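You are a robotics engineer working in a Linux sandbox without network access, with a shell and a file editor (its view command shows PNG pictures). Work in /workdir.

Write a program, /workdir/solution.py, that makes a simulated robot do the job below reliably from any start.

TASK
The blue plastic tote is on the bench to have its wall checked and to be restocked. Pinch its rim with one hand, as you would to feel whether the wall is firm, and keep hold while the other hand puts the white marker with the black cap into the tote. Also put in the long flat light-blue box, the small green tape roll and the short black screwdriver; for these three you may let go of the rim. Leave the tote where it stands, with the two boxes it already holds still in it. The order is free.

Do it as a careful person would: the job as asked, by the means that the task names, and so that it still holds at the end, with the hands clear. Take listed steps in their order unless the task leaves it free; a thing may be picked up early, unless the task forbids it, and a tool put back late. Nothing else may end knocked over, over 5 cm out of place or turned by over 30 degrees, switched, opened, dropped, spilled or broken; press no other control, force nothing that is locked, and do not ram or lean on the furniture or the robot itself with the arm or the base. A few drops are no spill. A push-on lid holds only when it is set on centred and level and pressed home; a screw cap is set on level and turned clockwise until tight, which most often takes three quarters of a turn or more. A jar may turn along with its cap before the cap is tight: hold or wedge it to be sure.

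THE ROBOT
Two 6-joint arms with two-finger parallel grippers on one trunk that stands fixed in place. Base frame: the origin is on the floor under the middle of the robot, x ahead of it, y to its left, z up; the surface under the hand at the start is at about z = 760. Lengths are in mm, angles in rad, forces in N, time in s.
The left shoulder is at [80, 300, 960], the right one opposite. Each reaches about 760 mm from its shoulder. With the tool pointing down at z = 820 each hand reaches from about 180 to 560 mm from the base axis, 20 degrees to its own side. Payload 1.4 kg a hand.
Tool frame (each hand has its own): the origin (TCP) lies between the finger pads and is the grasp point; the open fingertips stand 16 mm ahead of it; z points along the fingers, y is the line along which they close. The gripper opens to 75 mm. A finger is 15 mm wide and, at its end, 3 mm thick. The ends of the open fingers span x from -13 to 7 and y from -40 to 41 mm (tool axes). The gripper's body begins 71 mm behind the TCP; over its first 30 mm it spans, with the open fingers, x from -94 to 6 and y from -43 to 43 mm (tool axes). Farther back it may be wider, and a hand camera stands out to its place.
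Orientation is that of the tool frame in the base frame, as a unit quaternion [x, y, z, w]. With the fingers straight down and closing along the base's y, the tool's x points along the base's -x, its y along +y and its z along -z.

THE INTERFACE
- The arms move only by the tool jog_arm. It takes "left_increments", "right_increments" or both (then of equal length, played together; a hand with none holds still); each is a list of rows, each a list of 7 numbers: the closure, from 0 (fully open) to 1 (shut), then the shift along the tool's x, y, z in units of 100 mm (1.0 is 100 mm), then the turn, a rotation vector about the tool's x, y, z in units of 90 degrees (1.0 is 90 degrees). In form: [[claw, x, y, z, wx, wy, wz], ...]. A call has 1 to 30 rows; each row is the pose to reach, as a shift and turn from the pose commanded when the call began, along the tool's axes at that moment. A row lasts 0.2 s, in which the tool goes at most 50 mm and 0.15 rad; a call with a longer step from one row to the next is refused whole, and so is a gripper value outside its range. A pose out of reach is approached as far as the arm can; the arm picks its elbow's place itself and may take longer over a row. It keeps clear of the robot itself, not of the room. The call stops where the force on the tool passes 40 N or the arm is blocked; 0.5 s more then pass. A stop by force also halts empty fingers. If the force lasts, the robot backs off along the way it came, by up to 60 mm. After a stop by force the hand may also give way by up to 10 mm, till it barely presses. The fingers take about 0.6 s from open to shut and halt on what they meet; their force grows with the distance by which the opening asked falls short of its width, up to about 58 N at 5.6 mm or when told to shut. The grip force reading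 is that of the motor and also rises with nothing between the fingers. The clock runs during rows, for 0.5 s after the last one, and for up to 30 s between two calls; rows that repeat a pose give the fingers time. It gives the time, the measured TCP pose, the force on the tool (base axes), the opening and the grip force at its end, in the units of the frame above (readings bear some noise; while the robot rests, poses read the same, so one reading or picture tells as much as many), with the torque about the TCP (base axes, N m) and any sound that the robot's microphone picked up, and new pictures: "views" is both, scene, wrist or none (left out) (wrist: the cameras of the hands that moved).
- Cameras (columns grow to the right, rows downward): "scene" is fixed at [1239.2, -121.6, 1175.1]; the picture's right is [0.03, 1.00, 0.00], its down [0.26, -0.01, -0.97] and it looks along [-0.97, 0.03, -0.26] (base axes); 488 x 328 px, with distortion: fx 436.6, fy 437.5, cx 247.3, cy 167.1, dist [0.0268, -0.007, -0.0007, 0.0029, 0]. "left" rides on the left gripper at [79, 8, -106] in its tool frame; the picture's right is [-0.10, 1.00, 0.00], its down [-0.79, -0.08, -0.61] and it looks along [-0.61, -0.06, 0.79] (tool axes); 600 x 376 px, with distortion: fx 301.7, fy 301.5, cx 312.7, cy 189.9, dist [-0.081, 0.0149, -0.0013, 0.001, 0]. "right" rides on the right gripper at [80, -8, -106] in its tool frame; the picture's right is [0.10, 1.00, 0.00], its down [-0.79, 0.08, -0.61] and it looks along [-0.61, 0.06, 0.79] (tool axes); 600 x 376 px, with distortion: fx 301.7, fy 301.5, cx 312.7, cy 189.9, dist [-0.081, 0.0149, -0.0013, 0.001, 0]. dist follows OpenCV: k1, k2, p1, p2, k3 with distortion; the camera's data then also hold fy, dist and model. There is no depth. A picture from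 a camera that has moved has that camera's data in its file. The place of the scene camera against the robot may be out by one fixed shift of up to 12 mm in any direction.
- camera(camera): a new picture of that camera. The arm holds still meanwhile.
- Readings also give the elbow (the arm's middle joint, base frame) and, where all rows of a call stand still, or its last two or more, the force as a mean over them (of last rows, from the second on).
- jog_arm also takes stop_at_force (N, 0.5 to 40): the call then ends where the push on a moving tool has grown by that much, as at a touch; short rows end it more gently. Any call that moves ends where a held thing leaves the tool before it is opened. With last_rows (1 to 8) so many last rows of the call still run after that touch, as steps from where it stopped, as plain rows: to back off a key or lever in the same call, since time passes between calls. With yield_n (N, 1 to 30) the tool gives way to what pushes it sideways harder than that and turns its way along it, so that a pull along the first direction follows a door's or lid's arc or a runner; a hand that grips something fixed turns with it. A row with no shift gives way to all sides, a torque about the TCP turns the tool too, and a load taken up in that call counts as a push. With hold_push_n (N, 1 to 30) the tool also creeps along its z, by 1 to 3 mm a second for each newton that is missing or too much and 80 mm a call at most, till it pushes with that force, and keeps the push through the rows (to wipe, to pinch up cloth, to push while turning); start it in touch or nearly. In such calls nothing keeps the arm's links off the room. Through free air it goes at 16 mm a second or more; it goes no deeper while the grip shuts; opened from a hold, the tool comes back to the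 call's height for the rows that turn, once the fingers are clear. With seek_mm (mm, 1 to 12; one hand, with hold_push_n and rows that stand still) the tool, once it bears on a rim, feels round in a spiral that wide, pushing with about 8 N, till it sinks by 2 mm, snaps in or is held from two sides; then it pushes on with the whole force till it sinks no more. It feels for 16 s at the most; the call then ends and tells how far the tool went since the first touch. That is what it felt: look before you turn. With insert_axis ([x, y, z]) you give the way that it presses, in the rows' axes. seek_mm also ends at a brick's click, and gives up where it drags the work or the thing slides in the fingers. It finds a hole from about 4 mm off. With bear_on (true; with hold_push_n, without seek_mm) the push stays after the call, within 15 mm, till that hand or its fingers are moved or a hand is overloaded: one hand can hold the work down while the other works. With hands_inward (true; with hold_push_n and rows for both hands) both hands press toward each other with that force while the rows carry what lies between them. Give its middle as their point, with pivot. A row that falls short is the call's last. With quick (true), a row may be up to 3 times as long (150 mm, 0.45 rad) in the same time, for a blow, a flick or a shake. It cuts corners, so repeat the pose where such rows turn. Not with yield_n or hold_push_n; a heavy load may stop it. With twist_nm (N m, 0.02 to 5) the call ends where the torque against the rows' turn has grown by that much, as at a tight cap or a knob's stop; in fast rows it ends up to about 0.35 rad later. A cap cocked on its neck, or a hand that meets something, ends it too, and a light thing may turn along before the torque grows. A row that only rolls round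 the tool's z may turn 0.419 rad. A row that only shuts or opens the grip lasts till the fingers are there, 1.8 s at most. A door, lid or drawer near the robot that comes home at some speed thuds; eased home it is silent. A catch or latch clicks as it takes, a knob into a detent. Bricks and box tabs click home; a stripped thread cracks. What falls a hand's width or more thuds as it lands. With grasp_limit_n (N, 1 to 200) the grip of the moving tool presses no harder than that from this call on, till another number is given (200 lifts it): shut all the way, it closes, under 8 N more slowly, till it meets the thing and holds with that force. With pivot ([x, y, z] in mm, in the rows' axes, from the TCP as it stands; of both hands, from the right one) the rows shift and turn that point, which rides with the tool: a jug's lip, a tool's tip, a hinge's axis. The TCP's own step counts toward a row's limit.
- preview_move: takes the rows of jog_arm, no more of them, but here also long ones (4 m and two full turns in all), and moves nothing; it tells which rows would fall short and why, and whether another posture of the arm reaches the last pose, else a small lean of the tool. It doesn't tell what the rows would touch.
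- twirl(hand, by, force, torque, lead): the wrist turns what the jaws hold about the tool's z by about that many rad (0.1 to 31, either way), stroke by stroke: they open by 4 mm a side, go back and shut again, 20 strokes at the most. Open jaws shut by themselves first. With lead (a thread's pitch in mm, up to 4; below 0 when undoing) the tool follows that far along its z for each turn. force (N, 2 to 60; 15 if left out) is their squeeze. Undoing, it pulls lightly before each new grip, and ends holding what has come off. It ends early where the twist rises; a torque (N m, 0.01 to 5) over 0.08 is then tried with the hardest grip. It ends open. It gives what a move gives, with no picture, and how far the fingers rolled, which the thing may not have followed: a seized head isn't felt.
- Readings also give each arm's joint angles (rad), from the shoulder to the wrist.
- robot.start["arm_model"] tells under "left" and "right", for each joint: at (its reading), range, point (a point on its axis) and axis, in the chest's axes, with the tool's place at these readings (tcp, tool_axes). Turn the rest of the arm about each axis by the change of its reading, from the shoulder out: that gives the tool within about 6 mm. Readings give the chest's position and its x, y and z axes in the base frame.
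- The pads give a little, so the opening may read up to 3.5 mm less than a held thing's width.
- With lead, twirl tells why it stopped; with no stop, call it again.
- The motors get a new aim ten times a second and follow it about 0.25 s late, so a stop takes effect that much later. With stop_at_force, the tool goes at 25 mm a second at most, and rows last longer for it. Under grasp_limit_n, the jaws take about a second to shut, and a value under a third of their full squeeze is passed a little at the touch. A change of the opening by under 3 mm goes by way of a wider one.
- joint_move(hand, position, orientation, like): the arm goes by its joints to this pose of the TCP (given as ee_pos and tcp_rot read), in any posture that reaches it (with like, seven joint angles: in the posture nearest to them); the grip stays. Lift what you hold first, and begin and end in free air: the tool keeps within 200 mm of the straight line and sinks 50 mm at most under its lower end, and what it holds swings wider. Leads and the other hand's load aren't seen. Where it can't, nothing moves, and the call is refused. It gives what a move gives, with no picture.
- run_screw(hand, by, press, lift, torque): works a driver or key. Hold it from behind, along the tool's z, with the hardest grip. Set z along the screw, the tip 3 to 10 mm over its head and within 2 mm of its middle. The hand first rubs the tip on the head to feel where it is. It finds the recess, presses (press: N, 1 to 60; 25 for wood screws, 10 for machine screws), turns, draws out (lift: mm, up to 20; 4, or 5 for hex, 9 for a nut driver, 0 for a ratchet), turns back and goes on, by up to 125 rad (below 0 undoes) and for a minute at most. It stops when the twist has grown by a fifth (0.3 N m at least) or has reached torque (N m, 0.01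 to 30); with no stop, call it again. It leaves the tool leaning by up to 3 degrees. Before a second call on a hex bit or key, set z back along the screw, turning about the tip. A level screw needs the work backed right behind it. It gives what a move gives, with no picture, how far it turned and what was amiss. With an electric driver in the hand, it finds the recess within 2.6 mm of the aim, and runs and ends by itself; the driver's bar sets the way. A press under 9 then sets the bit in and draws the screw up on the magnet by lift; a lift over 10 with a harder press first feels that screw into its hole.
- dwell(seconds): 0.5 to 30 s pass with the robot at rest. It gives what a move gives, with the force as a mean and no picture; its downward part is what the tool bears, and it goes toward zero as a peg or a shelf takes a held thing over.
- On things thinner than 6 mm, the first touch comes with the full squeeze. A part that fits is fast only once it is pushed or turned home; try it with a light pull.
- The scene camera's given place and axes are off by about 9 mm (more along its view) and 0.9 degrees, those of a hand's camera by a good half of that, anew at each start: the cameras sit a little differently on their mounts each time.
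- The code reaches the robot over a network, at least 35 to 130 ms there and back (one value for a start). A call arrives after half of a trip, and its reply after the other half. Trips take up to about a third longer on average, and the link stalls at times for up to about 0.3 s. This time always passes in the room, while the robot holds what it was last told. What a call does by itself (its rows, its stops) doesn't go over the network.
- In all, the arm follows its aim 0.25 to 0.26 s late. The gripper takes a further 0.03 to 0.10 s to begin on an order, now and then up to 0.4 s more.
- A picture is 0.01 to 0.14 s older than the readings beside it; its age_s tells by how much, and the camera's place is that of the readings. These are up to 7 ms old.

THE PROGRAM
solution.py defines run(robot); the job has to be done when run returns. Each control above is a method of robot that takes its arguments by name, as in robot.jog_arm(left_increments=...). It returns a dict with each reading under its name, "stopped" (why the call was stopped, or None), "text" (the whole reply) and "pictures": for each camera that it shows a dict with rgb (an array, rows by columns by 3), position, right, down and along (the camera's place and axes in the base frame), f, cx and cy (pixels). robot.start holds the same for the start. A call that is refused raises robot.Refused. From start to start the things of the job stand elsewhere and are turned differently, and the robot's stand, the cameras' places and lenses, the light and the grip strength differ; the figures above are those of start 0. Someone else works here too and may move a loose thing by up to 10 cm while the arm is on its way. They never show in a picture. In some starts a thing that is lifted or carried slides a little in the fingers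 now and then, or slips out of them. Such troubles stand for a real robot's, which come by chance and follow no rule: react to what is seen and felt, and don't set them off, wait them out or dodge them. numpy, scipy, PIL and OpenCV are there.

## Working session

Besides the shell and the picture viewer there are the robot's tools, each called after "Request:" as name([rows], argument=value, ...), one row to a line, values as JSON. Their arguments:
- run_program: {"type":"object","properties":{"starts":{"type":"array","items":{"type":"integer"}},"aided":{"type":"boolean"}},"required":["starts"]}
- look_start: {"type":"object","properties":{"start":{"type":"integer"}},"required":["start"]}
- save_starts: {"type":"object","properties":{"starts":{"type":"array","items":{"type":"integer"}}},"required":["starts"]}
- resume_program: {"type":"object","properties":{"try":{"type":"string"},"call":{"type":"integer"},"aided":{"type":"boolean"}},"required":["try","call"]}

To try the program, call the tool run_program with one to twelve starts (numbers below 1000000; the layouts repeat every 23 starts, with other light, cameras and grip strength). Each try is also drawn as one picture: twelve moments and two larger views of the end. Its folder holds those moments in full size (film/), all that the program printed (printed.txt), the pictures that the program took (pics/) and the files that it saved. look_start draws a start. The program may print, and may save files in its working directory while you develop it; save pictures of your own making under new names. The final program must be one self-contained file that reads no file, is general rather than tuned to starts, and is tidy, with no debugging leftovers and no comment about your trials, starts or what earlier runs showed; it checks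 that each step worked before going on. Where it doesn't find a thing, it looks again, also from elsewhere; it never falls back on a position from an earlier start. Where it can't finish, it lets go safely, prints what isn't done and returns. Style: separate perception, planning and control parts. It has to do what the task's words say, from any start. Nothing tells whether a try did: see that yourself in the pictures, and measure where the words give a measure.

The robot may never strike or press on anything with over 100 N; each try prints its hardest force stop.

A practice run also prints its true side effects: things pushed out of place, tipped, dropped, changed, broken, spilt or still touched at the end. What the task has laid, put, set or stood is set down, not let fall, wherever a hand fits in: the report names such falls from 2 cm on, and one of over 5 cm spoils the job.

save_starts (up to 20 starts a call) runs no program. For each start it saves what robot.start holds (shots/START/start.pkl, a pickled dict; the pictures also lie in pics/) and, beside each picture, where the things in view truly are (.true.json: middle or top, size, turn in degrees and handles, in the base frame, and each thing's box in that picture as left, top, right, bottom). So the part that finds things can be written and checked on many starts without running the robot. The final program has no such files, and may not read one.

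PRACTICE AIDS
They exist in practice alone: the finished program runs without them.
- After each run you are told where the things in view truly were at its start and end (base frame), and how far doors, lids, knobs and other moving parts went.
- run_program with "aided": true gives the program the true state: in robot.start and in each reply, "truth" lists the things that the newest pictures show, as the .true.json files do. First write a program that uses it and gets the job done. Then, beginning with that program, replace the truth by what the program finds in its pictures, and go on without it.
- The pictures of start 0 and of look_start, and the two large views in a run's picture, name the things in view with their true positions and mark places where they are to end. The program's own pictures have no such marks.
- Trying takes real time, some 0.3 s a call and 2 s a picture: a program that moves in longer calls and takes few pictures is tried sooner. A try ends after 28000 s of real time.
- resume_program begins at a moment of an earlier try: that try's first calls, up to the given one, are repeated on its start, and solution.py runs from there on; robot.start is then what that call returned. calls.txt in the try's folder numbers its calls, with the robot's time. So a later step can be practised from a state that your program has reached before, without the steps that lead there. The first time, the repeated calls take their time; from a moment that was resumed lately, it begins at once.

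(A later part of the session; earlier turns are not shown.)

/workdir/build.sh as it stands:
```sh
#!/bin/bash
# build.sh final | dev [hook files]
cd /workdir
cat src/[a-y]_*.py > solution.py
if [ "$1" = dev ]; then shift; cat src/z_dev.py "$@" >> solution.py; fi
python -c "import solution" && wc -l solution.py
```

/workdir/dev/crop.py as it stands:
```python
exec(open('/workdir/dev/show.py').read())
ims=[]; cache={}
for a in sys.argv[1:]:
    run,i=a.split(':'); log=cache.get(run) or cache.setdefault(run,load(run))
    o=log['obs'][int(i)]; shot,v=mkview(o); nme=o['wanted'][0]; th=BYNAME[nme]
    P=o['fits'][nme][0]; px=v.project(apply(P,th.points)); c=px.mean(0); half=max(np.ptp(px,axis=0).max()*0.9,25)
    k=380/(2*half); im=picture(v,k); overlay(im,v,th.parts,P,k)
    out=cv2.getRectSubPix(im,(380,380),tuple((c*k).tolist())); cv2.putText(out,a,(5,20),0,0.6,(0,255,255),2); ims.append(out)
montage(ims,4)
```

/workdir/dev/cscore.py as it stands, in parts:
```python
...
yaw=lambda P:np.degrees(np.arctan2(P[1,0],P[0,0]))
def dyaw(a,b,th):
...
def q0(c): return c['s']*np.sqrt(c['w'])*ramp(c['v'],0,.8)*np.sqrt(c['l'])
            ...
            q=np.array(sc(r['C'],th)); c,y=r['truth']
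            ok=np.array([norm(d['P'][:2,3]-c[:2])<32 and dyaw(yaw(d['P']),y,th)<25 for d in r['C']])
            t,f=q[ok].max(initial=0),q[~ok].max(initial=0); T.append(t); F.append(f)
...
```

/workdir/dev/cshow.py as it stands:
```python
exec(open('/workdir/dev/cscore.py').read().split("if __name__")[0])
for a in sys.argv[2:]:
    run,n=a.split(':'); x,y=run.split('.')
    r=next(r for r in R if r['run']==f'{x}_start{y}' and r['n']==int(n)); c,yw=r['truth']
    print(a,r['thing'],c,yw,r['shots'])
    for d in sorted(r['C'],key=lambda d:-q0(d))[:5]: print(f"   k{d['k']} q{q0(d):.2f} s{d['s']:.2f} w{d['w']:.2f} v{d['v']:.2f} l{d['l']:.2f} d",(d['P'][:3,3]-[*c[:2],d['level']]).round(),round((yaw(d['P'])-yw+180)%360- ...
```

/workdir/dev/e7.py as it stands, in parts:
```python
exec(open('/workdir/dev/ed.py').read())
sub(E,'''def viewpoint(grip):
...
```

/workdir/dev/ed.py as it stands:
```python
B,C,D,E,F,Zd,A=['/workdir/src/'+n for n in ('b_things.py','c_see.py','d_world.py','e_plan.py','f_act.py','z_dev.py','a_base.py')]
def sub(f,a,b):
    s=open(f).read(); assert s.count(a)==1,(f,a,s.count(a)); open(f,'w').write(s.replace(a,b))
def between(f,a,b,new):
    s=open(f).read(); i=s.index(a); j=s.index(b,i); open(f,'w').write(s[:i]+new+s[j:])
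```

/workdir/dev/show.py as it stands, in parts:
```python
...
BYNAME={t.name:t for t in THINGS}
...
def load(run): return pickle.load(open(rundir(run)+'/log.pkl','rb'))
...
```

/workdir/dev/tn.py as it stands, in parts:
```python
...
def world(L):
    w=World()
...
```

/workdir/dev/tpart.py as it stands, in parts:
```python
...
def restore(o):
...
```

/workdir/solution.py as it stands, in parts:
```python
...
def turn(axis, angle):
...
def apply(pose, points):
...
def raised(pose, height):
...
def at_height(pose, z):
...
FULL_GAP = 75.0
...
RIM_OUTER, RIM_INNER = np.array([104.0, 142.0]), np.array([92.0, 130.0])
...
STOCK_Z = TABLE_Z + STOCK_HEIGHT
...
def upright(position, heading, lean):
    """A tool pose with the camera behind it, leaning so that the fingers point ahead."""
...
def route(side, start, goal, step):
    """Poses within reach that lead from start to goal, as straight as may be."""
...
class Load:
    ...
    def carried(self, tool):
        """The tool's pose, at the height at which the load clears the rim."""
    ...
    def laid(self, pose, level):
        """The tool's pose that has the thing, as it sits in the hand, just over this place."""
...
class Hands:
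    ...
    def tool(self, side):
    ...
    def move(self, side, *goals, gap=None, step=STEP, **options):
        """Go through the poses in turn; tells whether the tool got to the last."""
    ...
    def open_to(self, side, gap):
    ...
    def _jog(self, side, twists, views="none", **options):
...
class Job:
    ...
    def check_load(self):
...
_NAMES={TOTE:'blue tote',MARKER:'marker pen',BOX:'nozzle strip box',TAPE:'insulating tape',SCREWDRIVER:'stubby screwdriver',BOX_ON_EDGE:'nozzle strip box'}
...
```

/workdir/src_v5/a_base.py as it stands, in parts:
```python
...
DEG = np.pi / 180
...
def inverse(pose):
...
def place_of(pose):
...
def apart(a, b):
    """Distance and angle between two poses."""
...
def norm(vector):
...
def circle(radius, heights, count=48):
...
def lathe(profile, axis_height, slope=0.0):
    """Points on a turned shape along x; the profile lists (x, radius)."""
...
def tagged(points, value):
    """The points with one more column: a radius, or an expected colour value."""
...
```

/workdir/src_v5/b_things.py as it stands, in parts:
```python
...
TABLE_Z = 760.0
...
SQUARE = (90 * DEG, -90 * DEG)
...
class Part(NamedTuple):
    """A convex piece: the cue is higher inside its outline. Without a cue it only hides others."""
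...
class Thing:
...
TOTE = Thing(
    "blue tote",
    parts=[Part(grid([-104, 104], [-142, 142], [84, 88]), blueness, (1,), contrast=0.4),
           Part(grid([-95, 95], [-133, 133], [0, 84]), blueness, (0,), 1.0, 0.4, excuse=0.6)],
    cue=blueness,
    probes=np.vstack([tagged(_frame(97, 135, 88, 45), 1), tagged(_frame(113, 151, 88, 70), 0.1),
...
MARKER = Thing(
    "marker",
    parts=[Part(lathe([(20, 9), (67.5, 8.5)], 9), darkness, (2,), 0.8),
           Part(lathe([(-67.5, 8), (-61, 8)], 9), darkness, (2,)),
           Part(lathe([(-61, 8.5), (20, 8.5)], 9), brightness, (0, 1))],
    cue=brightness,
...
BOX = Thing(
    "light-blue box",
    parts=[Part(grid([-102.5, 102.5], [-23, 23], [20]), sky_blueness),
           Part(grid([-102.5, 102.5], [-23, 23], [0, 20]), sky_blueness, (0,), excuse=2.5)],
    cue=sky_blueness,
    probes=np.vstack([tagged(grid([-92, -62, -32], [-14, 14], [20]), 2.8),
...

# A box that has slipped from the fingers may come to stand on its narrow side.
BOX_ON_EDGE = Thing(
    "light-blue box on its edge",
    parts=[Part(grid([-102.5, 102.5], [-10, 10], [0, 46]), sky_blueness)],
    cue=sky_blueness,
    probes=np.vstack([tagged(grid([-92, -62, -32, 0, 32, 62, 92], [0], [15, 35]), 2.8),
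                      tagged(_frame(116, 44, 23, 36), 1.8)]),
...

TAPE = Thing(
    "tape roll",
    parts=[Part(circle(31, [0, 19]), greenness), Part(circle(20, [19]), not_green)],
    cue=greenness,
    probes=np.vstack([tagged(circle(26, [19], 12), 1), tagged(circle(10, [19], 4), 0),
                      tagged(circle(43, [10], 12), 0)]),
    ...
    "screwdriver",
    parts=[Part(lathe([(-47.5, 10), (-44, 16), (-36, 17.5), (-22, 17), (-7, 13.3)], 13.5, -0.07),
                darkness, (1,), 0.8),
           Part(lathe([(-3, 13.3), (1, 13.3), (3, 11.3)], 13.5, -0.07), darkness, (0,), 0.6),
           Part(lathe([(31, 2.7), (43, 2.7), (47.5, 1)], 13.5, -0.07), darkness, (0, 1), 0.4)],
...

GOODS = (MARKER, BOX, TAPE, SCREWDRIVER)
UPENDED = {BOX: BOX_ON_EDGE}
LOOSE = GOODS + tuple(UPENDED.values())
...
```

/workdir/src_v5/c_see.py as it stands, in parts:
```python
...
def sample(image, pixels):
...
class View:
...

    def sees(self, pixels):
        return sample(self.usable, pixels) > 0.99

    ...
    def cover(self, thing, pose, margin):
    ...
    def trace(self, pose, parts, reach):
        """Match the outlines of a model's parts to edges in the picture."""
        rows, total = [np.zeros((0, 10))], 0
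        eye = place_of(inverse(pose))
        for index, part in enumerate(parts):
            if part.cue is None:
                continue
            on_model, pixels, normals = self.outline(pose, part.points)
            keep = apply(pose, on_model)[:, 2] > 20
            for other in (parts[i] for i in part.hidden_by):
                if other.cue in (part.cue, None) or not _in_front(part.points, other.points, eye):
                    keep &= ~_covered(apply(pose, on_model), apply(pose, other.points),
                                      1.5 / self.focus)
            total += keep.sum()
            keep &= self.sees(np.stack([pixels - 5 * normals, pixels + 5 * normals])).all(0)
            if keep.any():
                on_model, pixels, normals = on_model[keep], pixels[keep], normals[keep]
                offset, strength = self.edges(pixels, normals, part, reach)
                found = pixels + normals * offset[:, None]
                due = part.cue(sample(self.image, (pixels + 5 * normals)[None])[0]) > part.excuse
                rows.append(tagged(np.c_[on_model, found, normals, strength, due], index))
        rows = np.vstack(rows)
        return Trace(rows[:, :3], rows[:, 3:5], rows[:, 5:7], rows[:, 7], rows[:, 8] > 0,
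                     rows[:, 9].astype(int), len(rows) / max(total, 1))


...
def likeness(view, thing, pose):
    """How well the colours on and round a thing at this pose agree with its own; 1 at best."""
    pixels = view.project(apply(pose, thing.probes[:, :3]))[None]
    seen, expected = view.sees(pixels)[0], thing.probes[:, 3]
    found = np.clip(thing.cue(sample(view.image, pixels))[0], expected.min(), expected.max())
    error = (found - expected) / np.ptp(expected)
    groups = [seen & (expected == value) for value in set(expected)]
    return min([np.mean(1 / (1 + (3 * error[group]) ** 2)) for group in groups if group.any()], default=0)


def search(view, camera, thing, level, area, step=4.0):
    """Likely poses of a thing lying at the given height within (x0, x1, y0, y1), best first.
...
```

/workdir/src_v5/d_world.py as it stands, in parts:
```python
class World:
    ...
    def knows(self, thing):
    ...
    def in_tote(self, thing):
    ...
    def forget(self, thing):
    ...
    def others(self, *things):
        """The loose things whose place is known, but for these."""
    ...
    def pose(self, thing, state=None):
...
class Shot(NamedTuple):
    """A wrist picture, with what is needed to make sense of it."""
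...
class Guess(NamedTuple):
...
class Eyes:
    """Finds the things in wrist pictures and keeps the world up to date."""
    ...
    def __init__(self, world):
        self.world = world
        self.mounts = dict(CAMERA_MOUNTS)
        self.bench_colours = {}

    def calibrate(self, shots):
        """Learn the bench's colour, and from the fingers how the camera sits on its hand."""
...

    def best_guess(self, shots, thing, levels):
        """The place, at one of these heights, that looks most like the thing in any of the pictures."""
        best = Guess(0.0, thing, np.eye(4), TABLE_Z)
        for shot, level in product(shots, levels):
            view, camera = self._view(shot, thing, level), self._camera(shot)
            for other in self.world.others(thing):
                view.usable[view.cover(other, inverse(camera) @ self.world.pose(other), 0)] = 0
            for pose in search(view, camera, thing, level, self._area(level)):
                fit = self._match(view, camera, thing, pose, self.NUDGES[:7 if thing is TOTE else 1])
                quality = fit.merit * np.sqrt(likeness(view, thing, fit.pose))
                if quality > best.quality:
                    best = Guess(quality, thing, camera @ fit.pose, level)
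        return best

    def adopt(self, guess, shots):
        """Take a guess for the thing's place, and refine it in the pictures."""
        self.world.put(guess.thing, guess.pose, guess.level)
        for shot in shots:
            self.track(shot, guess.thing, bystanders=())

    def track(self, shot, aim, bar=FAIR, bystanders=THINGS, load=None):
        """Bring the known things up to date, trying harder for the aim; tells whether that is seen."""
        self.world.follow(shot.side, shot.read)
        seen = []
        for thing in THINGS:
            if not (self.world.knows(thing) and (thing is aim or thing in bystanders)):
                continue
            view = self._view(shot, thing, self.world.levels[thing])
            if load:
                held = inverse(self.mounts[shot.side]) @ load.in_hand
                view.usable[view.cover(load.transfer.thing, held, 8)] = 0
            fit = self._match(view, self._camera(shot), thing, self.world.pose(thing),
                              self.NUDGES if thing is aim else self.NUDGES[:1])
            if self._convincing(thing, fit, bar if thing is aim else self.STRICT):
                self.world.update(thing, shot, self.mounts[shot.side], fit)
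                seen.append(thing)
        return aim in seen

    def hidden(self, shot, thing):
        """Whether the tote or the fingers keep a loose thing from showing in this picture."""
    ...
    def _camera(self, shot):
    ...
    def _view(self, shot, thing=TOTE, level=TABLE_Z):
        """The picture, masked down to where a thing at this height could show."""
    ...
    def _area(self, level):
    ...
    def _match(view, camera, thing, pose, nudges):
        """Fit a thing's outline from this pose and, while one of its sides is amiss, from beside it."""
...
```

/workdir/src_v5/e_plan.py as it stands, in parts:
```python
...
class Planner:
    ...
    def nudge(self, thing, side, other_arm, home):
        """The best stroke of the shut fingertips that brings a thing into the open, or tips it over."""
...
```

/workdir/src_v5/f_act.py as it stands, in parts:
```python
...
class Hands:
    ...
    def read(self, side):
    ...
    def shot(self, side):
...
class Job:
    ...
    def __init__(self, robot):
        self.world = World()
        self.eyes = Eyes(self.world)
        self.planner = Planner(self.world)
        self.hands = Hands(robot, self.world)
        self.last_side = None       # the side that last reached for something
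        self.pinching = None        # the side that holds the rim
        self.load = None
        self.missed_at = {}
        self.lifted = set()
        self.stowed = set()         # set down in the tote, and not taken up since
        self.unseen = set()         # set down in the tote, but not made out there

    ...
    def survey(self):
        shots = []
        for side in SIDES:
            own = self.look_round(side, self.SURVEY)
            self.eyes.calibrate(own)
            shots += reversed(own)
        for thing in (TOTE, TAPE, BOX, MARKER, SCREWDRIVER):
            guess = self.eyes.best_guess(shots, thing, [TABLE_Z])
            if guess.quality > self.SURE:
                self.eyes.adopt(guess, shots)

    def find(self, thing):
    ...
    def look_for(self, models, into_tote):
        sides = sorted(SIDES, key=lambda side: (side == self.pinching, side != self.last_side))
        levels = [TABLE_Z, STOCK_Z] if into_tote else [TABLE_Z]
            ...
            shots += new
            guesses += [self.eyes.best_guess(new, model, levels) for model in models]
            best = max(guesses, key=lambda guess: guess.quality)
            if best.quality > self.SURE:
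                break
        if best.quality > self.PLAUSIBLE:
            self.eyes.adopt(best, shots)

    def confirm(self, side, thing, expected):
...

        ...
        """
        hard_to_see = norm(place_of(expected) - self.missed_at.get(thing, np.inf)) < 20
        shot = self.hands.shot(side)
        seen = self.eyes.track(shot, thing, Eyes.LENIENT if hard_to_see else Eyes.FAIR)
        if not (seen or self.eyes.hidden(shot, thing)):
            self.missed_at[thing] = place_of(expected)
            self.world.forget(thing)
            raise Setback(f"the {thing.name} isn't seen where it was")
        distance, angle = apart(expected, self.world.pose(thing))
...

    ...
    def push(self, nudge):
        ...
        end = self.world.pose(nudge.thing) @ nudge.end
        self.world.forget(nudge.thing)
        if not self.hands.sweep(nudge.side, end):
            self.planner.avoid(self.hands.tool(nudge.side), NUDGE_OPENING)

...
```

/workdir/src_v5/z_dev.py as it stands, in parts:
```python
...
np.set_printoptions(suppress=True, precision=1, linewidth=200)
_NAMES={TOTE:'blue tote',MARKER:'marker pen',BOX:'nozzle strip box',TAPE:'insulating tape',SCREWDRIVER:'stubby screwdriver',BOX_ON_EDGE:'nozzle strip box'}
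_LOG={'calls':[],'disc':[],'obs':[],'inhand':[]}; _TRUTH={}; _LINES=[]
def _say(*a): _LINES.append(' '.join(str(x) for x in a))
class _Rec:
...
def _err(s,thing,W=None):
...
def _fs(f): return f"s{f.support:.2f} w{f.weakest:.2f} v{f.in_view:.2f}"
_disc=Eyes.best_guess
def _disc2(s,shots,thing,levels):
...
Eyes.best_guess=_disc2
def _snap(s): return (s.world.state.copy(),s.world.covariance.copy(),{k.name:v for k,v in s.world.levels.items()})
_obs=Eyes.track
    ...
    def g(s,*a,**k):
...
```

```bash
cd /workdir; cat > dev/aims.py <<'E'
# replay the fits of all aimed looks
exec(open('/workdir/dev/tpart.py').read().split("if __name__=='__main__':\n  rows")[0])
from multiprocessing import Pool
def work(d):
    out=[]
    try: log=pickle.load(open(d+'/log.pkl','rb'))
    except Exception: return out
    for i,o in enumerate(log['obs']):
        if not o['bystanders'] or o['held']: continue
        thing=BYNAME[o['wanted'][0]]; w=restore(o); e=Eyes(w); shot=Shot(*o['shot']); e.mounts[shot.side]=o['mount']; e.bench_colours[shot.side]=o['bench']
        if not w.knows(thing): continue
        view=e._view(shot,thing,w.levels[thing]); cam=e._camera(shot)
        f=e._match(view,cam,thing,w.pose(thing),e.NUDGES)
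        t=[t for t in o['truth'] or [] if t['name']==NAMES.get(thing)]
        P=cam@f.pose; err=norm(P[:2,3]-t[0]['centre'][:2]) if t else -1
        out.append((d.split('/')[-1][:3]+'.'+d.split('start')[-1]+f':{i}',thing.name,f.support,f.weakest,f.in_view,err,w.in_tote(thing)))
    return out
if __name__=='__main__':
    ds=[d for d in sorted(glob.glob('/workdir/runs/0*')) if int(d.split('/')[-1][:3])>=int(sys.argv[2])]
    with Pool(2) as p: R=sum(p.map(work,ds,1),[])
    pickle.dump(R,open(sys.argv[1],'wb'))
    for th in sorted({r[1] for r in R}):
      for tote in (False,True):
        A=np.array([r[2:6] for r in R if r[1]==th and r[6]==tote and 0<=r[5]<30]).reshape(-1,4)
        if len(A): print(th,tote,len(A),'s',np.percentile(A[:,0],[0,2,10,50])*100,'w',np.percentile(A[:,1],[0,2,10,50])*100)
    ok=lambda r:r[2]>=.55 and r[3]>=.3 and r[4]>=(.11 if 'tote' in r[1] else .3)
    print('missed',*[f"{r[0]} {r[1][:4]} s{r[2]:.2f} w{r[3]:.2f} v{r[4]:.2f} e{r[5]:.0f}|" for r in R if not ok(r) and 0<=r[5]<30])
    print('false',*[f"{r[0]} {r[1][:4]} s{r[2]:.2f} w{r[3]:.2f} v{r[4]:.2f} e{r[5]:.0f}|" for r in R if ok(r) and r[5]>=30])
E
export OMP_NUM_THREADS=1 OPENBLAS_NUM_THREADS=1; time python dev/aims.py dev/a0.pkl 12
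```

```text
blue tote False 147 s [84.8 88.9 91.4 97.3] w [57.1 61.4 73.9 92.1]
light-blue box False 178 s [23.7 78.5 88.3 98.8] w [ 13.8  32.4  75.9 100. ]
light-blue box True 47 s [80.4 82.  89.6 97.1] w [53.5 71.6 80.3 95.9]
marker False 191 s [ 0.   0.  85.6 94.9] w [ 0.   0.  75.  91.2]
marker True 48 s [63.1 67.4 78.  90. ] w [40.  47.2 57.8 78.4]
screwdriver False 144 s [59.8 73.4 81.  91.2] w [20.  22.2 50.  76.6]
screwdriver True 46 s [74.6 75.  79.7 87.5] w [33.3 36.1 50.  75. ]
tape roll False 152 s [79.5 93.6 97.  98.7] w [ 52.3  84.2  91.9 100. ]
tape roll True 46 s [76.3 79.8 85.9 94.5] w [43.3 47.8 66.1 88.9]
missed 013.122:59 scre s0.77 w0.22 v0.59 e23| 015.145:59 scre s0.81 w0.20 v0.57 e20| 015.150:50 ligh s0.24 w0.14 v0.87 e18| 015.152:74 scre s0.70 w0.22 v0.96 e17| 015.152:82 scre s0.74 w0.22 v0.96 e16| 019.219:41 mark s0.93 w0.89 v0.25 e15| 019.219:42 mark s0.00 w0.00 v0.00 e15| 019.219:48 mark s0.97 w1.00 v0.24 e15| 019.219:49 mark s0.70 w0.82 v0.05 e5| 019.219:55 mark s0.97 w1.00 v0.23 e15| 019.219:56 mark s0.45 w0.03 v0.77 e25| 019.219:62 mark s0.97 w1.00 v0.23 e15| 019.219:63 mark s0.82 w0.92 v0.05 e3| 019.219:69 mark s0.97 w1.00 v0.23 e19| 019.219:70 mark s0.00 w0.00 v0.00 e18| 019.219:76 mark s0.96 w1.00 v0.16 e18| 019.219:77 mark s0.00 w0.00 v0.00 e17| 019.219:83 mark s0.93 w0.95 v0.18 e18| 019.219:84 mark s0.00 w0.00 v0.00 e17| 020.219:41 mark s0.97 w1.00 v0.23 e16| 020.219:42 mark s0.00 w0.00 v0.00 e15| 020.219:48 mark s0.93 w0.95 v0.16 e17| 020.219:49 mark s0.00 w0.00 v0.00 e16| 024.303:42 ligh s0.85 w0.18 v0.55 e18| 024.309:56 ligh s0.86 w0.14 v0.52 e21| 024.311:44 mark s0.35 w0.15 v1.00 e13|
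false 013.111:66 scre s0.96 w0.95 v1.00 e33| 013.111:67 scre s0.90 w0.75 v0.74 e31| 013.111:68 scre s0.78 w0.42 v1.00 e33| 014.127:59 tape s0.99 w1.00 v1.00 e31| 014.127:60 tape s0.99 w1.00 v1.00 e31| 014.132:58 scre s0.78 w0.43 v1.00 e43| 014.132:59 scre s0.87 w0.67 v0.67 e43| 014.132:60 scre s0.84 w0.62 v1.00 e41| 014.134:58 scre s0.95 w0.95 v1.00 e32| 014.134:59 scre s0.90 w0.71 v0.72 e30| 014.134:60 scre s0.83 w0.64 v1.00 e31| 015.155:58 scre s0.80 w0.43 v1.00 e42| 015.155:59 scre s0.86 w0.60 v0.53 e45| 015.155:60 scre s0.82 w0.60 v1.00 e44| 015.157:58 scre s0.94 w0.78 v1.00 e31| 015.157:59 scre s0.93 w0.92 v1.00 e31| 015.157:60 scre s0.83 w0.77 v1.00 e32| 015.180:60 scre s0.89 w0.85 v1.00 e31| 018.219:59 tape s0.99 w1.00 v1.00 e30| 024.300:56 ligh s0.77 w0.42 v0.72 e31| 024.301:59 tape s0.99 w1.00 v1.00 e30| 024.311:59 tape s0.99 w1.00 v1.00 e30| 024.311:60 tape s0.99 w1.00 v1.00 e31|
real	0m44.071s
user	1m24.630s
sys	0m0.725s
```

```bash
cd /workdir; python dev/crop.py 013.122:59 015.145:59 015.152:74 015.152:82 014.132:58 013.111:68 015.150:50 024.311:44
```

```text
(no output)
```

View /workdir/dev/z.png

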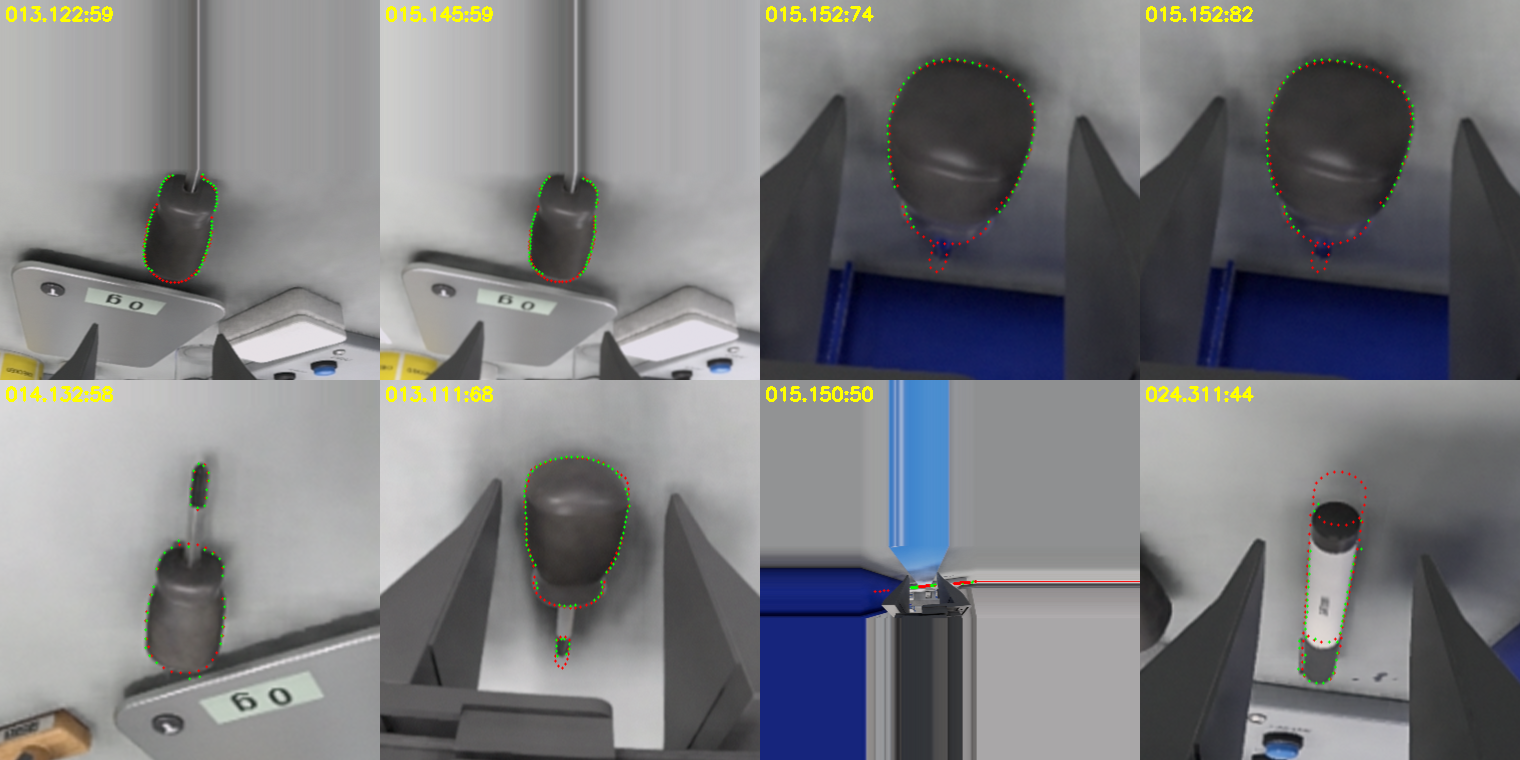

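```bash
cd /workdir; cat > /tmp/e.py <<'E'
exec(open('/workdir/dev/ed.py').read())
sub(B,"Part(lathe([(-3, 13.3), (1, 13.3), (3, 11.3)], 13.5, -0.07), darkness, (0,), 0.6),",
      "Part(lathe([(-8, 13.3), (1, 13.3), (3, 11.3)], 13.5, -0.07), darkness, (0,), 0.6),")
sub(C,"""                due = part.cue(sample(self.image, (pixels + 5 * normals)[None])[0]) > part.excuse
""","""                due = part.cue(sample(self.image, (pixels + 5 * normals)[None])[0]) > part.excuse
                due &= self.frames(pixels + 15 * normals)
""")
sub(C,"""    def sees(self, pixels):
""","""    def frames(self, pixels):
        return ((pixels > 0) & (pixels < self.usable.shape[::-1])).all(-1)

    def sees(self, pixels):
""")
sub(C,"""    return min([np.mean(1 / (1 + (3 * error[group]) ** 2)) for group in groups if group.any()], default=0)
""","""    return min(np.mean(1 / (1 + (3 * error[group]) ** 2)) if group.any() else 0.3 for group in groups)
""")
sub(D,"""            fit = self._match(view, self._camera(shot), thing, self.world.pose(thing),
                              self.NUDGES if thing is aim else self.NUDGES[:1])
""","""            nudges = self.NUDGES if thing is aim and bar is self.FAIR else self.NUDGES[:1]
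            fit = self._match(view, self._camera(shot), thing, self.world.pose(thing), nudges)
""")
E
python /tmp/e.py; export OMP_NUM_THREADS=1 OPENBLAS_NUM_THREADS=1; python dev/aims.py dev/a1.pkl 12 | sed 's/0[12][09].219[^|]*|//g' | grep -v ^false; python dev/cands.py dev/c1.pkl 12; sed -i 's/<32 and dyaw/<(60 if th=="blue tote" else 45) and dyaw/' dev/cscore.py; for c in c0 c1; do echo $c; python dev/cscore.py dev/$c.pkl | grep -v "  q1\|  b"; done
```

```text
blue tote False 147 s [84.8 89.3 91.4 97.5] w [57.1 61.4 75.  93.3]
light-blue box False 179 s [23.7 79.2 90.2 98.8] w [ 13.8  55.7  82.2 100. ]
light-blue box True 47 s [80.4 82.  89.6 97.1] w [53.5 71.6 83.  95.9]
marker False 191 s [ 0.   0.  85.6 95. ] w [ 0.   0.  75.  91.4]
marker True 48 s [67.3 67.6 78.  90.1] w [47.6 49.9 57.8 79.7]
screwdriver False 143 s [59.8 69.8 81.2 91. ] w [25.  36.8 46.9 78.1]
screwdriver True 46 s [72.9 74.5 78.6 87.3] w [33.3 36.1 52.3 75. ]
tape roll False 152 s [80.2 93.6 97.  98.7] w [ 53.5  84.2  91.9 100. ]
tape roll True 46 s [76.3 79.8 85.9 94.5] w [43.3 47.8 66.1 88.9]
missed 015.150:50 ligh s0.24 w0.14 v0.87 e18| 015.152:74 scre s0.70 w0.25 v0.96 e17| 015.152:82 scre s0.73 w0.25 v0.96 e16|                   024.311:44 mark s0.35 w0.15 v1.00 e13|
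331
c0
blue tote
  q0    n50 true [0.6  0.61 0.64 0.75] false [0.31 0.38 0.53 0.57]
light-blue box
  q0    n70 true [0.29 0.41 0.63 0.83] false [0.26 0.33 0.55 0.62]
light-blue box on its edge
  q0    n5 true [0.22 0.23 0.24 0.47] false [0.21 0.31 0.32 0.33]
marker
  q0    n73 true [0.27 0.66 0.72 0.82] false [0.26 0.31 0.42 0.55] 023.222:3(0.00/0.39) 023.222:6(0.00/0.41)
screwdriver
  q0    n77 true [0.2  0.4  0.51 0.69] false [0.32 0.4  0.49 0.54] 013.119:6(0.20/0.42) 015.180:5(0.00/0.33) 024.303:7(0.33/0.34) 024.303:9(0.46/0.53) 024.303:13(0.35/0.43)
tape roll
  q0    n56 true [0.68 0.73 0.8  0.9 ] false [0.   0.   0.04 0.28]
c1
blue tote
  q0    n50 true [0.6  0.61 0.64 0.75] false [0.32 0.4  0.53 0.57]
light-blue box
  q0    n70 true [0.29 0.41 0.63 0.83] false [0.26 0.36 0.55 0.68]
light-blue box on its edge
  q0    n5 true [0.22 0.23 0.24 0.47] false [0.21 0.31 0.32 0.33]
marker
  q0    n73 true [0.27 0.66 0.72 0.82] false [0.27 0.31 0.42 0.55] 023.222:3(0.00/0.39) 023.222:6(0.00/0.41)
screwdriver
  q0    n77 true [0.2  0.41 0.51 0.68] false [0.25 0.34 0.44 0.54] 024.306:11(0.53/0.54)
tape roll
  q0    n56 true [0.68 0.73 0.8  0.9 ] false [0.   0.   0.04 0.28]
```

```bash
cd /workdir; python dev/cshow.py dev/c1.pkl 024.306:11 024.306:4; python dev/cshow.py dev/c0.pkl 024.306:11; grep -n "DISCOVER screw" -A12 runs/024_start306/trace.txt | sed 's/  */ /g' | cut -c1-200 | grep -v " #" | tail -14; grep -n "DISCOVER" runs/024_start306/trace.txt | sed 's/  */ /g' | cut -c1-120
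```

```text
024.306:11 screwdriver [ 578. -417.  776.] -166.0 4
   k0 q0.54 s0.82 w0.67 v1.00 l0.66 d [22. -9.  4.] 174
   k1 q0.53 s0.87 w0.71 v1.00 l0.52 d [-15. -18.   1.] -3
   k0 q0.40 s0.76 w0.50 v1.00 l0.55 d [-17. -19.   1.] -4
   k1 q0.30 s0.59 w0.47 v1.00 l0.57 d [ 27. -14.   3.] 166
   k3 q0.28 s0.49 w0.50 v1.00 l0.65 d [19.  7.  3.] -179
024.306:4 screwdriver [ 578. -417.  776.] -166.0 8
   k7 q0.44 s0.81 w0.50 v1.00 l0.58 d [ -8. -12.   2.] -3
   k6 q0.40 s0.70 w0.50 v1.00 l0.65 d [34. -4.  3.] 176
   k7 q0.38 s0.62 w0.55 v1.00 l0.68 d [34. -1.  3.] 180
   k6 q0.26 s0.44 w0.56 v0.77 l0.67 d [  73. -207.    1.] -113
   k5 q0.22 s0.59 w0.50 v0.50 l0.72 d [-21. 189.   1.] 35
024.306:11 screwdriver [ 578. -417.  776.] -166.0 4
   k1 q0.57 s0.93 w0.75 v1.00 l0.50 d [-15. -18.   1.] -3
   k0 q0.41 s0.77 w0.50 v1.00 l0.56 d [-17. -19.   0.] -4
   k0 q0.35 s0.61 w0.50 v1.00 l0.67 d [23. -8.  3.] 176
   k1 q0.32 s0.60 w0.50 v1.00 l0.56 d [ 27. -14.   4.] 166
   k2 q0.25 s0.53 w0.31 v1.00 l0.72 d [ 41. -21.  -4.] 130
240: DISCOVER screwdriver | q0.16 s0.49 w0.33 v1.00 l0.32 at [ 283. -168. 758.] -89 err [-295. 249.] 77 | q0.10 s0.33 w0.29 v1.00 l0.31 at [336. 667. 754.] -124 err [-242. 1084.] 42
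246: DISCOVER screwdriver | q0.49 s0.75 w0.60 v1.00 l0.71 at [ 563. -437. 760.] -170 err [-15. -20.] -4 | q0.20 s0.45 w0.44 v0.83 l0.44 at [ 665. -175. 756.] -84 err [ 87. 242.] 82
252: DISCOVER screwdriver | q0.57 s0.93 w0.75 v1.00 l0.50 at [ 563. -435. 761.] -169 err [-15. -18.] -3 | q0.16 s0.39 w0.38 v1.00 l0.45 at [ 630. -406. 757.] 68 err [52. 11.] 54
253- SEE screwdri at [ 566. -436. 760.] -170 err [-12. -19.] -4 s0.82 w0.50 v1.00 l0.70 obs74
254- SEE screwdri at [ 565. -436. 760.] -170 err [-13. -19.] -4 s0.77 w0.80 v1.00 l0.70 obs75
255- SEE screwdri at [ 564. -434. 760.] -170 err [-14. -17.] -4 s0.80 w0.55 v0.96 l0.77 obs76
256- SEE screwdri at [ 563. -434. 760.] -170 err [-15. -17.] -4 s0.77 w0.50 v1.00 l0.55 obs78
257- SEE screwdri at [ 563. -434. 760.] -170 err [-15. -17.] -4 s0.93 w0.75 v1.00 l0.50 obs79
258- SEE screwdri at [ 564. -434. 760.] -170 err [-14. -17.] -4 s0.86 w0.78 v0.73 l0.68 obs80
259- SEE screwdri at [ 564. -434. 760.] -170 err [-14. -17.] -4 s0.82 w0.60 v1.00 l0.74 obs81
260-== plan 
261-== pick_up screwdriver right cost 4.7 spot [ 58.3 -44. ] -90 tilt 34 slack 27 goal [582.8 -18.2 845.1]
263- SEE screwdri at [ 565. -435. 760.] -170 err [-13. -18.] -4 s0.92 w0.70 v0.88 l0.64 obs82
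264- obs82 right hand err [16. -7. -6.] [0.4 2.2 1. ] change [-0. 2. -1.] [ 0.1 -0.4 0.3] blue
14: DISCOVER blue tote | q0.67 s0.98 w1.00 v0.71 l0.59 at [486. 17. 766.] 11 err [-41. 15.] -3 | q0.62 s0.96 w0.94 v0.64
23: DISCOVER tape roll | q0.85 s0.99 w1.00 v1.00 l0.74 at [527. 574. 764.] -0 err [9. 6.] 31
27: DISCOVER light-blue box | q0.82 s0.98 w1.00 v1.00 l0.70 at [520. 316. 759.] 8 err [ 1. -2.] -0 | q0.13 s0.79 w0.38 v
33: DISCOVER marker | q0.72 s0.89 w0.84 v1.00 l0.78 at [ 561. -257. 759.] 59 err [ -0. -13.] -2 | q0.18 s0.45 w0.47 v0.8
38: DISCOVER screwdriver | q0.44 s0.81 w0.50 v1.00 l0.59 at [ 570. -429. 762.] -169 err [ -8. -12.] -3 | q0.18 s0.48 w0.
123: DISCOVER light-blue box | q0.82 s0.99 w1.00 v0.77 l0.75 at [533. 308. 755.] 10 err [16. -6.] -2 | q0.40 s0.81 w0.65
124: DISCOVER light-blue box on its edge | q0.66 s0.82 w0.80 v0.83 l0.81 at [526. 314. 760.] 10 err [9. 0.] -2 | q0.23 s
192: DISCOVER tape roll | q0.72 s0.89 w0.78 v0.88 l0.85 at [441. 632. 762.] 0 err [16. -0.] 78
234: DISCOVER screwdriver | q0.26 s0.80 w0.80 v0.47 l0.39 at [ 595. -389. 766.] 1 err [17. 28.] -13 | q0.20 s0.54 w0.40 
240: DISCOVER screwdriver | q0.16 s0.49 w0.33 v1.00 l0.32 at [ 283. -168. 758.] -89 err [-295. 249.] 77 | q0.10 s0.33 w0
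246: DISCOVER screwdriver | q0.49 s0.75 w0.60 v1.00 l0.71 at [ 563. -437. 760.] -170 err [-15. -20.] -4 | q0.20 s0.45 w0
252: DISCOVER screwdriver | q0.57 s0.93 w0.75 v1.00 l0.50 at [ 563. -435. 761.] -169 err [-15. -18.] -3 | q0.16 s0.39 w0
```

```bash
cd /workdir; export OMP_NUM_THREADS=1 OPENBLAS_NUM_THREADS=1; cat > dev/cflip.py <<'E'
exec(open('/workdir/dev/cscore.py').read().split("if __name__")[0])
T,F=[],[]
for r in R:
    if r['thing']!='screwdriver' or not r['C']: continue
    c,y=r['truth']; near=[d for d in r['C'] if norm(d['P'][:2,3]-c[:2])<85]
    t=max([q0(d) for d in near if dyaw(yaw(d['P']),y,'s')<25],default=0); f=max([q0(d) for d in near if dyaw(yaw(d['P']),y,'s')>=25],default=0)
    if t>0: T.append(t); F.append(f)
T,F=np.array(T),np.array(F); print(sys.argv[1],len(T),'true',np.percentile(T,[5,20,50]).round(2),'wrong yaw',np.percentile(F,[50,80,95]).round(2),'margin',np.sort(T-F)[:8].round(2))
E
cp src/b_things.py /tmp/b.py
python dev/cflip.py dev/c0.pkl; python dev/cflip.py dev/c1.pkl
sed -i 's/lathe(\[(-8, 13.3), (1, 13.3)/lathe([(-3, 13.3), (1, 13.3)/' src/b_things.py; python dev/cands.py dev/c2.pkl 12 screwdriver; python dev/cflip.py dev/c2.pkl
cp /tmp/b.py src/b_things.py; sed -i 's/lathe(\[(-8, 13.3), (1, 13.3)/lathe([(-6, 12), (-3, 13.3), (1, 13.3)/; s/(-22, 17), (-7, 13.3)\]/(-22, 17), (-6, 12.8)]/' src/b_things.py;  python dev/cands.py dev/c3.pkl 12 screwdriver; python dev/cflip.py dev/c3.pkl; cp src/b_things.py /tmp/b3.py
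sed -i 's/darkness, (1,), 0.8),$/darkness, (1,), 0.4),/; s/darkness, (0,), 0.6),$/darkness, (0,), 0.4),/' src/b_things.py; diff /tmp/b3.py src/b_things.py;  python dev/cands.py dev/c4.pkl 12 screwdriver; python dev/cflip.py dev/c4.pkl; cp /tmp/b3.py src/b_things.py
```

```text
dev/c0.pkl 73 true [0.4  0.51 0.69] wrong yaw [0.32 0.4  0.49] margin [-0.22 -0.08 -0.07 -0.01  0.03  0.04  0.06  0.1 ]
dev/c1.pkl 73 true [0.41 0.51 0.68] wrong yaw [0.23 0.36 0.44] margin [-0.07 -0.01  0.01  0.04  0.04  0.05  0.07  0.07]
77
dev/c2.pkl 73 true [0.4  0.51 0.69] wrong yaw [0.22 0.35 0.47] margin [-0.15  0.04  0.04  0.06  0.06  0.08  0.1   0.1 ]
77
dev/c3.pkl 73 true [0.41 0.54 0.69] wrong yaw [0.24 0.37 0.48] margin [-0.09 -0.04 -0.01  0.01  0.03  0.03  0.07  0.08]
146,147c146,147
<                 darkness, (1,), 0.8),
<            Part(lathe([(-6, 12), (-3, 13.3), (1, 13.3), (3, 11.3)], 13.5, -0.07), darkness, (0,), 0.6),
---
>                 darkness, (1,), 0.4),
>            Part(lathe([(-6, 12), (-3, 13.3), (1, 13.3), (3, 11.3)], 13.5, -0.07), darkness, (0,), 0.4),
77
dev/c4.pkl 73 true [0.35 0.51 0.69] wrong yaw [0.21 0.34 0.45] margin [-0.01  0.03  0.03  0.03  0.06  0.07  0.08  0.08]
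```

```bash
cd /workdir; cp src_v5/b_things.py src/b_things.py; cat > /tmp/e.py <<'E'
exec(open('/workdir/dev/ed.py').read())
s=open(B).read(); i=s.index("# A box that has slipped"); j=s.index("TAPE = Thing("); edge=s[i:j]; s=s[:i]+s[j:]
edge=edge.replace("# A box that has slipped from the fingers may come to stand on its narrow side.","# What has slipped from the fingers may come to stand on its edge.")
edge+='''TAPE_ON_EDGE = Thing(
    "tape roll on its edge",
    parts=[Part(circle(31, [-9.5, 9.5])[:, [0, 2, 1]] + 31 * Z, greenness)],
    cue=greenness,
    probes=np.vstack([tagged(circle(27, [0], 8)[:, [0, 2, 1]].round() + 31 * Z, 1),
                      tagged(circle(50, [31], 12), 0)]),
    search_yaws=np.arange(0, 180, 10) * DEG,
    spheres=tagged(circle(22, [0], 8)[:, [0, 2, 1]] + 31 * Z, 10),
    width=19, push_ways=SQUARE)

'''
s=s.replace("GOODS = (MARKER",edge+"GOODS = (MARKER").replace("UPENDED = {BOX: BOX_ON_EDGE}","UPENDED = {BOX: BOX_ON_EDGE, TAPE: TAPE_ON_EDGE}")
open(B,'w').write(s)
between(D,"    def best_guess(","    def adopt(",'''    def guesses(self, shots, thing, levels):
        """The places, at any of these heights, that look like the thing in one of the pictures."""
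        found = []
        for shot, level in product(shots, levels):
            view, camera = self._view(shot, thing, level), self._camera(shot)
            for other in self.world.others(thing):
                view.usable[view.cover(other, inverse(camera) @ self.world.pose(other), 0)] = 0
            for pose in search(view, camera, thing, level, self._area(level)):
                fit = self._match(view, camera, thing, pose, self.NUDGES[:7 if thing is TOTE else 1])
                quality = fit.merit * np.sqrt(likeness(view, thing, fit.pose))
                found.append(Guess(quality, thing, camera @ fit.pose, level))
        return found

    def choose(self, guesses, bar):
        """The likeliest reading of the spot that looks most like the thing; None if that is too poor.

        From afar, a thing may look much the same when it lies end for end or stands on its edge.
        """
        def credit(guess):
            unlikely = (guess.thing in UPENDED.values()) + self.missed(guess.thing, guess.pose)
            return guess.quality * 0.7 ** unlikely

        best = max(guesses, key=lambda guess: guess.quality, default=None)
        if best is None or best.quality < bar:
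            return None
        return max((guess for guess in guesses if apart(guess.pose, best.pose)[0] < 60), key=credit)

    def note_miss(self, thing):
        """Give up the place where a thing was thought to be."""
        self.misses.append((thing, self.world.pose(thing)))
        self.world.forget(thing)

    def missed(self, thing, pose):
        """How often the thing has been looked for in vain at this place."""
        return sum(other is thing and apart(pose, there)[0] < 25 for other, there in self.misses)

''')
sub(D,"""        self.bench_colours = {}
""","""        self.bench_colours = {}
        self.misses = []
""")
sub(F,"""        self.missed_at = {}
""","")
sub(F,"""            guess = self.eyes.best_guess(shots, thing, [TABLE_Z])
            if guess.quality > self.SURE:
                self.eyes.adopt(guess, shots)
""","""            if guess := self.eyes.choose(self.eyes.guesses(shots, thing, [TABLE_Z]), self.SURE):
                self.eyes.adopt(guess, shots)
""")
sub(F,"""            guesses += [self.eyes.best_guess(new, model, levels) for model in models]
            best = max(guesses, key=lambda guess: guess.quality)
            if best.quality > self.SURE:
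                break
        if best.quality > self.PLAUSIBLE:
            self.eyes.adopt(best, shots)
""","""            for model in models:
                guesses += self.eyes.guesses(new, model, levels)
            if self.eyes.choose(guesses, self.SURE):
                break
        if guess := self.eyes.choose(guesses, self.PLAUSIBLE):
            self.eyes.adopt(guess, shots)
""")
sub(F,"""        hard_to_see = norm(place_of(expected) - self.missed_at.get(thing, np.inf)) < 20
        shot = self.hands.shot(side)
        seen = self.eyes.track(shot, thing, Eyes.LENIENT if hard_to_see else Eyes.FAIR)
        if not (seen or self.eyes.hidden(shot, thing)):
            self.missed_at[thing] = place_of(expected)
            self.world.forget(thing)
""","""        shot = self.hands.shot(side)
        bar = Eyes.LENIENT if self.eyes.missed(thing, expected) else Eyes.FAIR
        if not (self.eyes.track(shot, thing, bar) or self.eyes.hidden(shot, thing)):
            self.eyes.note_miss(thing)
""")
sub(F,"""        self.world.forget(nudge.thing)
        if not self.hands.sweep""","""        self.eyes.note_miss(nudge.thing)
        if not self.hands.sweep""")
between(Zd,"_disc=Eyes.best_guess","def _snap(",'''_disc=Eyes.guesses
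def _disc2(s,shots,thing,levels):
    _FITS.clear(); r=_disc(s,shots,thing,levels)
    c=sorted([(f.merit*np.sqrt(likeness(v,t,f.pose)),f,cam@f.pose,likeness(v,t,f.pose)) for t,f,v,cam in _FITS],key=lambda x:-x[0])
    other=[x for x in c if norm(x[2][:2,3]-c[0][2][:2,3])>60]
    _say('   DISCOVER',thing.name,*[f"| q{q:.2f} {_fs(f)} l{l:.2f} {_err(s,thing,W)}" for q,f,W,l in c[:1]+other[:1]])
    _LOG['disc'].append(dict(shots=[tuple(x) for x in shots],thing=thing.name,levels=levels,before=_snap(s),mounts=dict(s.mounts),bench=dict(s.bench_colours),truth=dict(_TRUTH)))
    return r
Eyes.guesses=_disc2
_adopt=Eyes.adopt
def _adopt2(s,g,shots):
    _say('   ADOPT',g.thing.name,f"q{g.quality:.2f} level {g.level:.0f}",_err(s,g.thing,g.pose)); return _adopt(s,g,shots)
Eyes.adopt=_adopt2
''')
sub(Zd,"BOX_ON_EDGE:'nozzle strip box'}","BOX_ON_EDGE:'nozzle strip box',TAPE_ON_EDGE:'insulating tape'}")
E
python /tmp/e.py; ./build.sh dev; cat dev/h_box.py dev/h_stroke.py; cat dev/tn2.py
```

```text
1842 solution.py

def _do(s):
    for side in SIDES: s.hands.rise(side,TRAVEL_Z)
    s.survey(); s.world.forget(BOX); s.world.first_places[BOX]=np.array([496.,229,760]); s.lifted.update({BOX,MARKER}); s.stowed.add(MARKER); s.last_side='left'
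    s.find(MARKER); s.persist(BOX)
Job.do=_do

def _do(s):
    h=s.hands; rows=[]
    for side in SIDES:
      for x,y in ((360,380),(460,330),(550,330)):
        for ang in range(0,360,45 if x==460 else 90):
            goal=upright([x,y*SIDES[side],850],0,(15 if x<500 else 30)*DEG)
            h.move(side,raised(goal,90)); h.move(side,raised(goal,40)); h.descend(side,goal,[30,21]); h.land(side,goal,[5]); h.settle(side,goal)
            p0=h.read(side); way=np.array([np.cos(ang*DEG),np.sin(ang*DEG),0]); out=[]; f0=h.upward_force(side)
            for i in range(5):
                R=h.read(side)[:3,:3]
                h._jog(side,np.c_[np.outer([7.5,15],R.T@way),np.zeros((2,3))])
                d=place_of(h.read(side))-place_of(p0); out.append((d@way,d@np.cross(Z,way),d[2]))
            out=np.array(out); _say(side,x,ang,'radial %.2f'%(Posture(side,goal).outward@way),'f0',f0,'along',out[:,0].round(),'aside',out[:,1].round(),'z',out[:,2].round())
      s.rest(side)
Job.do=_do
exec(open('/workdir/dev/tn.py').read().split("if __name__")[0])
import re,textwrap
src=open('/workdir/src/e_plan.py').read(); i=src.index('    def nudge('); j=src.index('        best = cost.argmin()',i)
exec(textwrap.dedent(src[i:j]+"        return locals()\n").replace('def nudge','def nudge_dbg'))
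def table(pl,th,side,home):
    v=nudge_dbg(pl,th,side,None,home); cost,k=v['cost'],v['k']; key=v['index'][k]*1000+np.round(v['heading'][k]/DEG)
    rows=[np.flatnonzero(key==u)[cost[key==u].argmin()] for u in np.unique(key)]
    for r in sorted(rows,key=lambda r:cost[r])[:10]:
        T=v['pose']@v['starts'][r]; sp=Posture(side,T).spheres(1)
        print(f"cost {cost[r]:.1f} gain {v['gain'][k[r]]:.1f} tip {v['tips'][k[r]]} head {v['heading'][k[r]]/DEG:.0f} gap {v['gap'][k[r]]} yaw {v['yaw'][r]} roll {v['roll'][r]} pitch {v['pitch'][r]} wall {pl._room(sp,[th]):.1f} all {pl._room(sp,[]):.1f}",describe(side,T))
if __name__=='__main__':
    L=layout(219); w=world(L); w.put(MARKER,lying(539,-205,760,13*DEG),760.); table(Planner(w),MARKER,'right',w.first_places[MARKER])
```

```bash
cd /workdir; cat > /tmp/e.py <<'E'
exec(open('/workdir/dev/ed.py').read())
sub(B,"spheres=tagged(circle(22, [0], 8)[:, [0, 2, 1]] + 31 * Z, 10),","spheres=tagged([(-21, 0, 31), (0, 0, 52), (21, 0, 31)], 10),")
E
python /tmp/e.py
cat > dev/h_drop.py <<'E'

_RNG=[None]; _DROPPED=set(); _sd=Job.set_down
def _sd2(s,transfer):
    if _RNG[0] is None: _RNG[0]=np.random.default_rng(int(s.hands.robot.start['pictures']['scene']['rgb'].sum()))
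    rng=_RNG[0]; th,side=transfer.thing,transfer.side
    if th in _DROPPED: return _sd(s,transfer)
    _DROPPED.add(th); h=s.hands; a=h.tool(side)
    b=s.load.carried(s.load.laid(s.world.pose(TOTE)@transfer.spot,STOCK_Z))
    way=route(side,a,b,5)
    local=np.abs(apply(inverse(s.world.pose(TOTE)),place_of(way))[:,:2]); out=(local-RIM_OUTER).max(1)
    kind=rng.choice(['rim','any','tilt'],p=[.4,.3,.3] if th is not TAPE else [.25,.15,.6])
    if kind=='rim': p=way[np.abs(out-rng.uniform(-25,45)).argmin()]
    elif kind=='any': p=way[rng.integers(len(way))]
    else:
        p=raised(a@turn(Y if th is not BOX else X,rng.choice([-1,1])*rng.uniform(30,50)*DEG),-rng.uniform(0,25) if th is not BOX else 0)
        if th is TAPE: p=at_height(a,835)@turn(Y,55*DEG)
    h.move(side,p); h.open_to(side,FULL_GAP); h._jog(side,np.zeros((5,6))); h.shot(side)
    t=_TRUTH.get(_NAMES[th],{})
    _say('SABOTAGE',th.name,kind,place_of(p),t.get('centre'),t.get('foot_top_z'),t.get('yaw')); print('SABOTAGE',th.name,kind)
    s.check_load()
Job.set_down=_sd2
E
./build.sh dev dev/h_drop.py; python - <<'E'
import sys; sys.path.insert(0,'/workdir')
from solution import *
a=upright([400,0,850],0,25*DEG)@turn(Y,55*DEG); print(a[:3,2], TAPE_ON_EDGE.spheres, TAPE_ON_EDGE.probes[:8], TAPE_ON_EDGE.length,TAPE_ON_EDGE.height)
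E
```

```text
1863 solution.py
[-0.5  0.  -0.9] [[-21.   0.  31.  10.]
 [  0.   0.  52.  10.]
 [ 21.   0.  31.  10.]] [[ 27.   0.  31.   1.]
 [ 19.   0.  50.   1.]
 [  0.   0.  58.   1.]
 [-19.   0.  50.   1.]
 [-27.   0.  31.   1.]
 [-19.   0.  12.   1.]
 [  0.   0.   4.   1.]
 [ 19.   0.  12.   1.]] 64.8459713474939 62.0
```

```bash
cd /workdir; sed -i 's/at_height(a,835)@turn(Y,55\*DEG)/raised(shift([-40,0,0])@at_height(a,815)@turn(Y,rng.uniform(65,85)*DEG),0)/' dev/h_drop.py; ./build.sh dev dev/h_drop.py
```

```text
1863 solution.py
```

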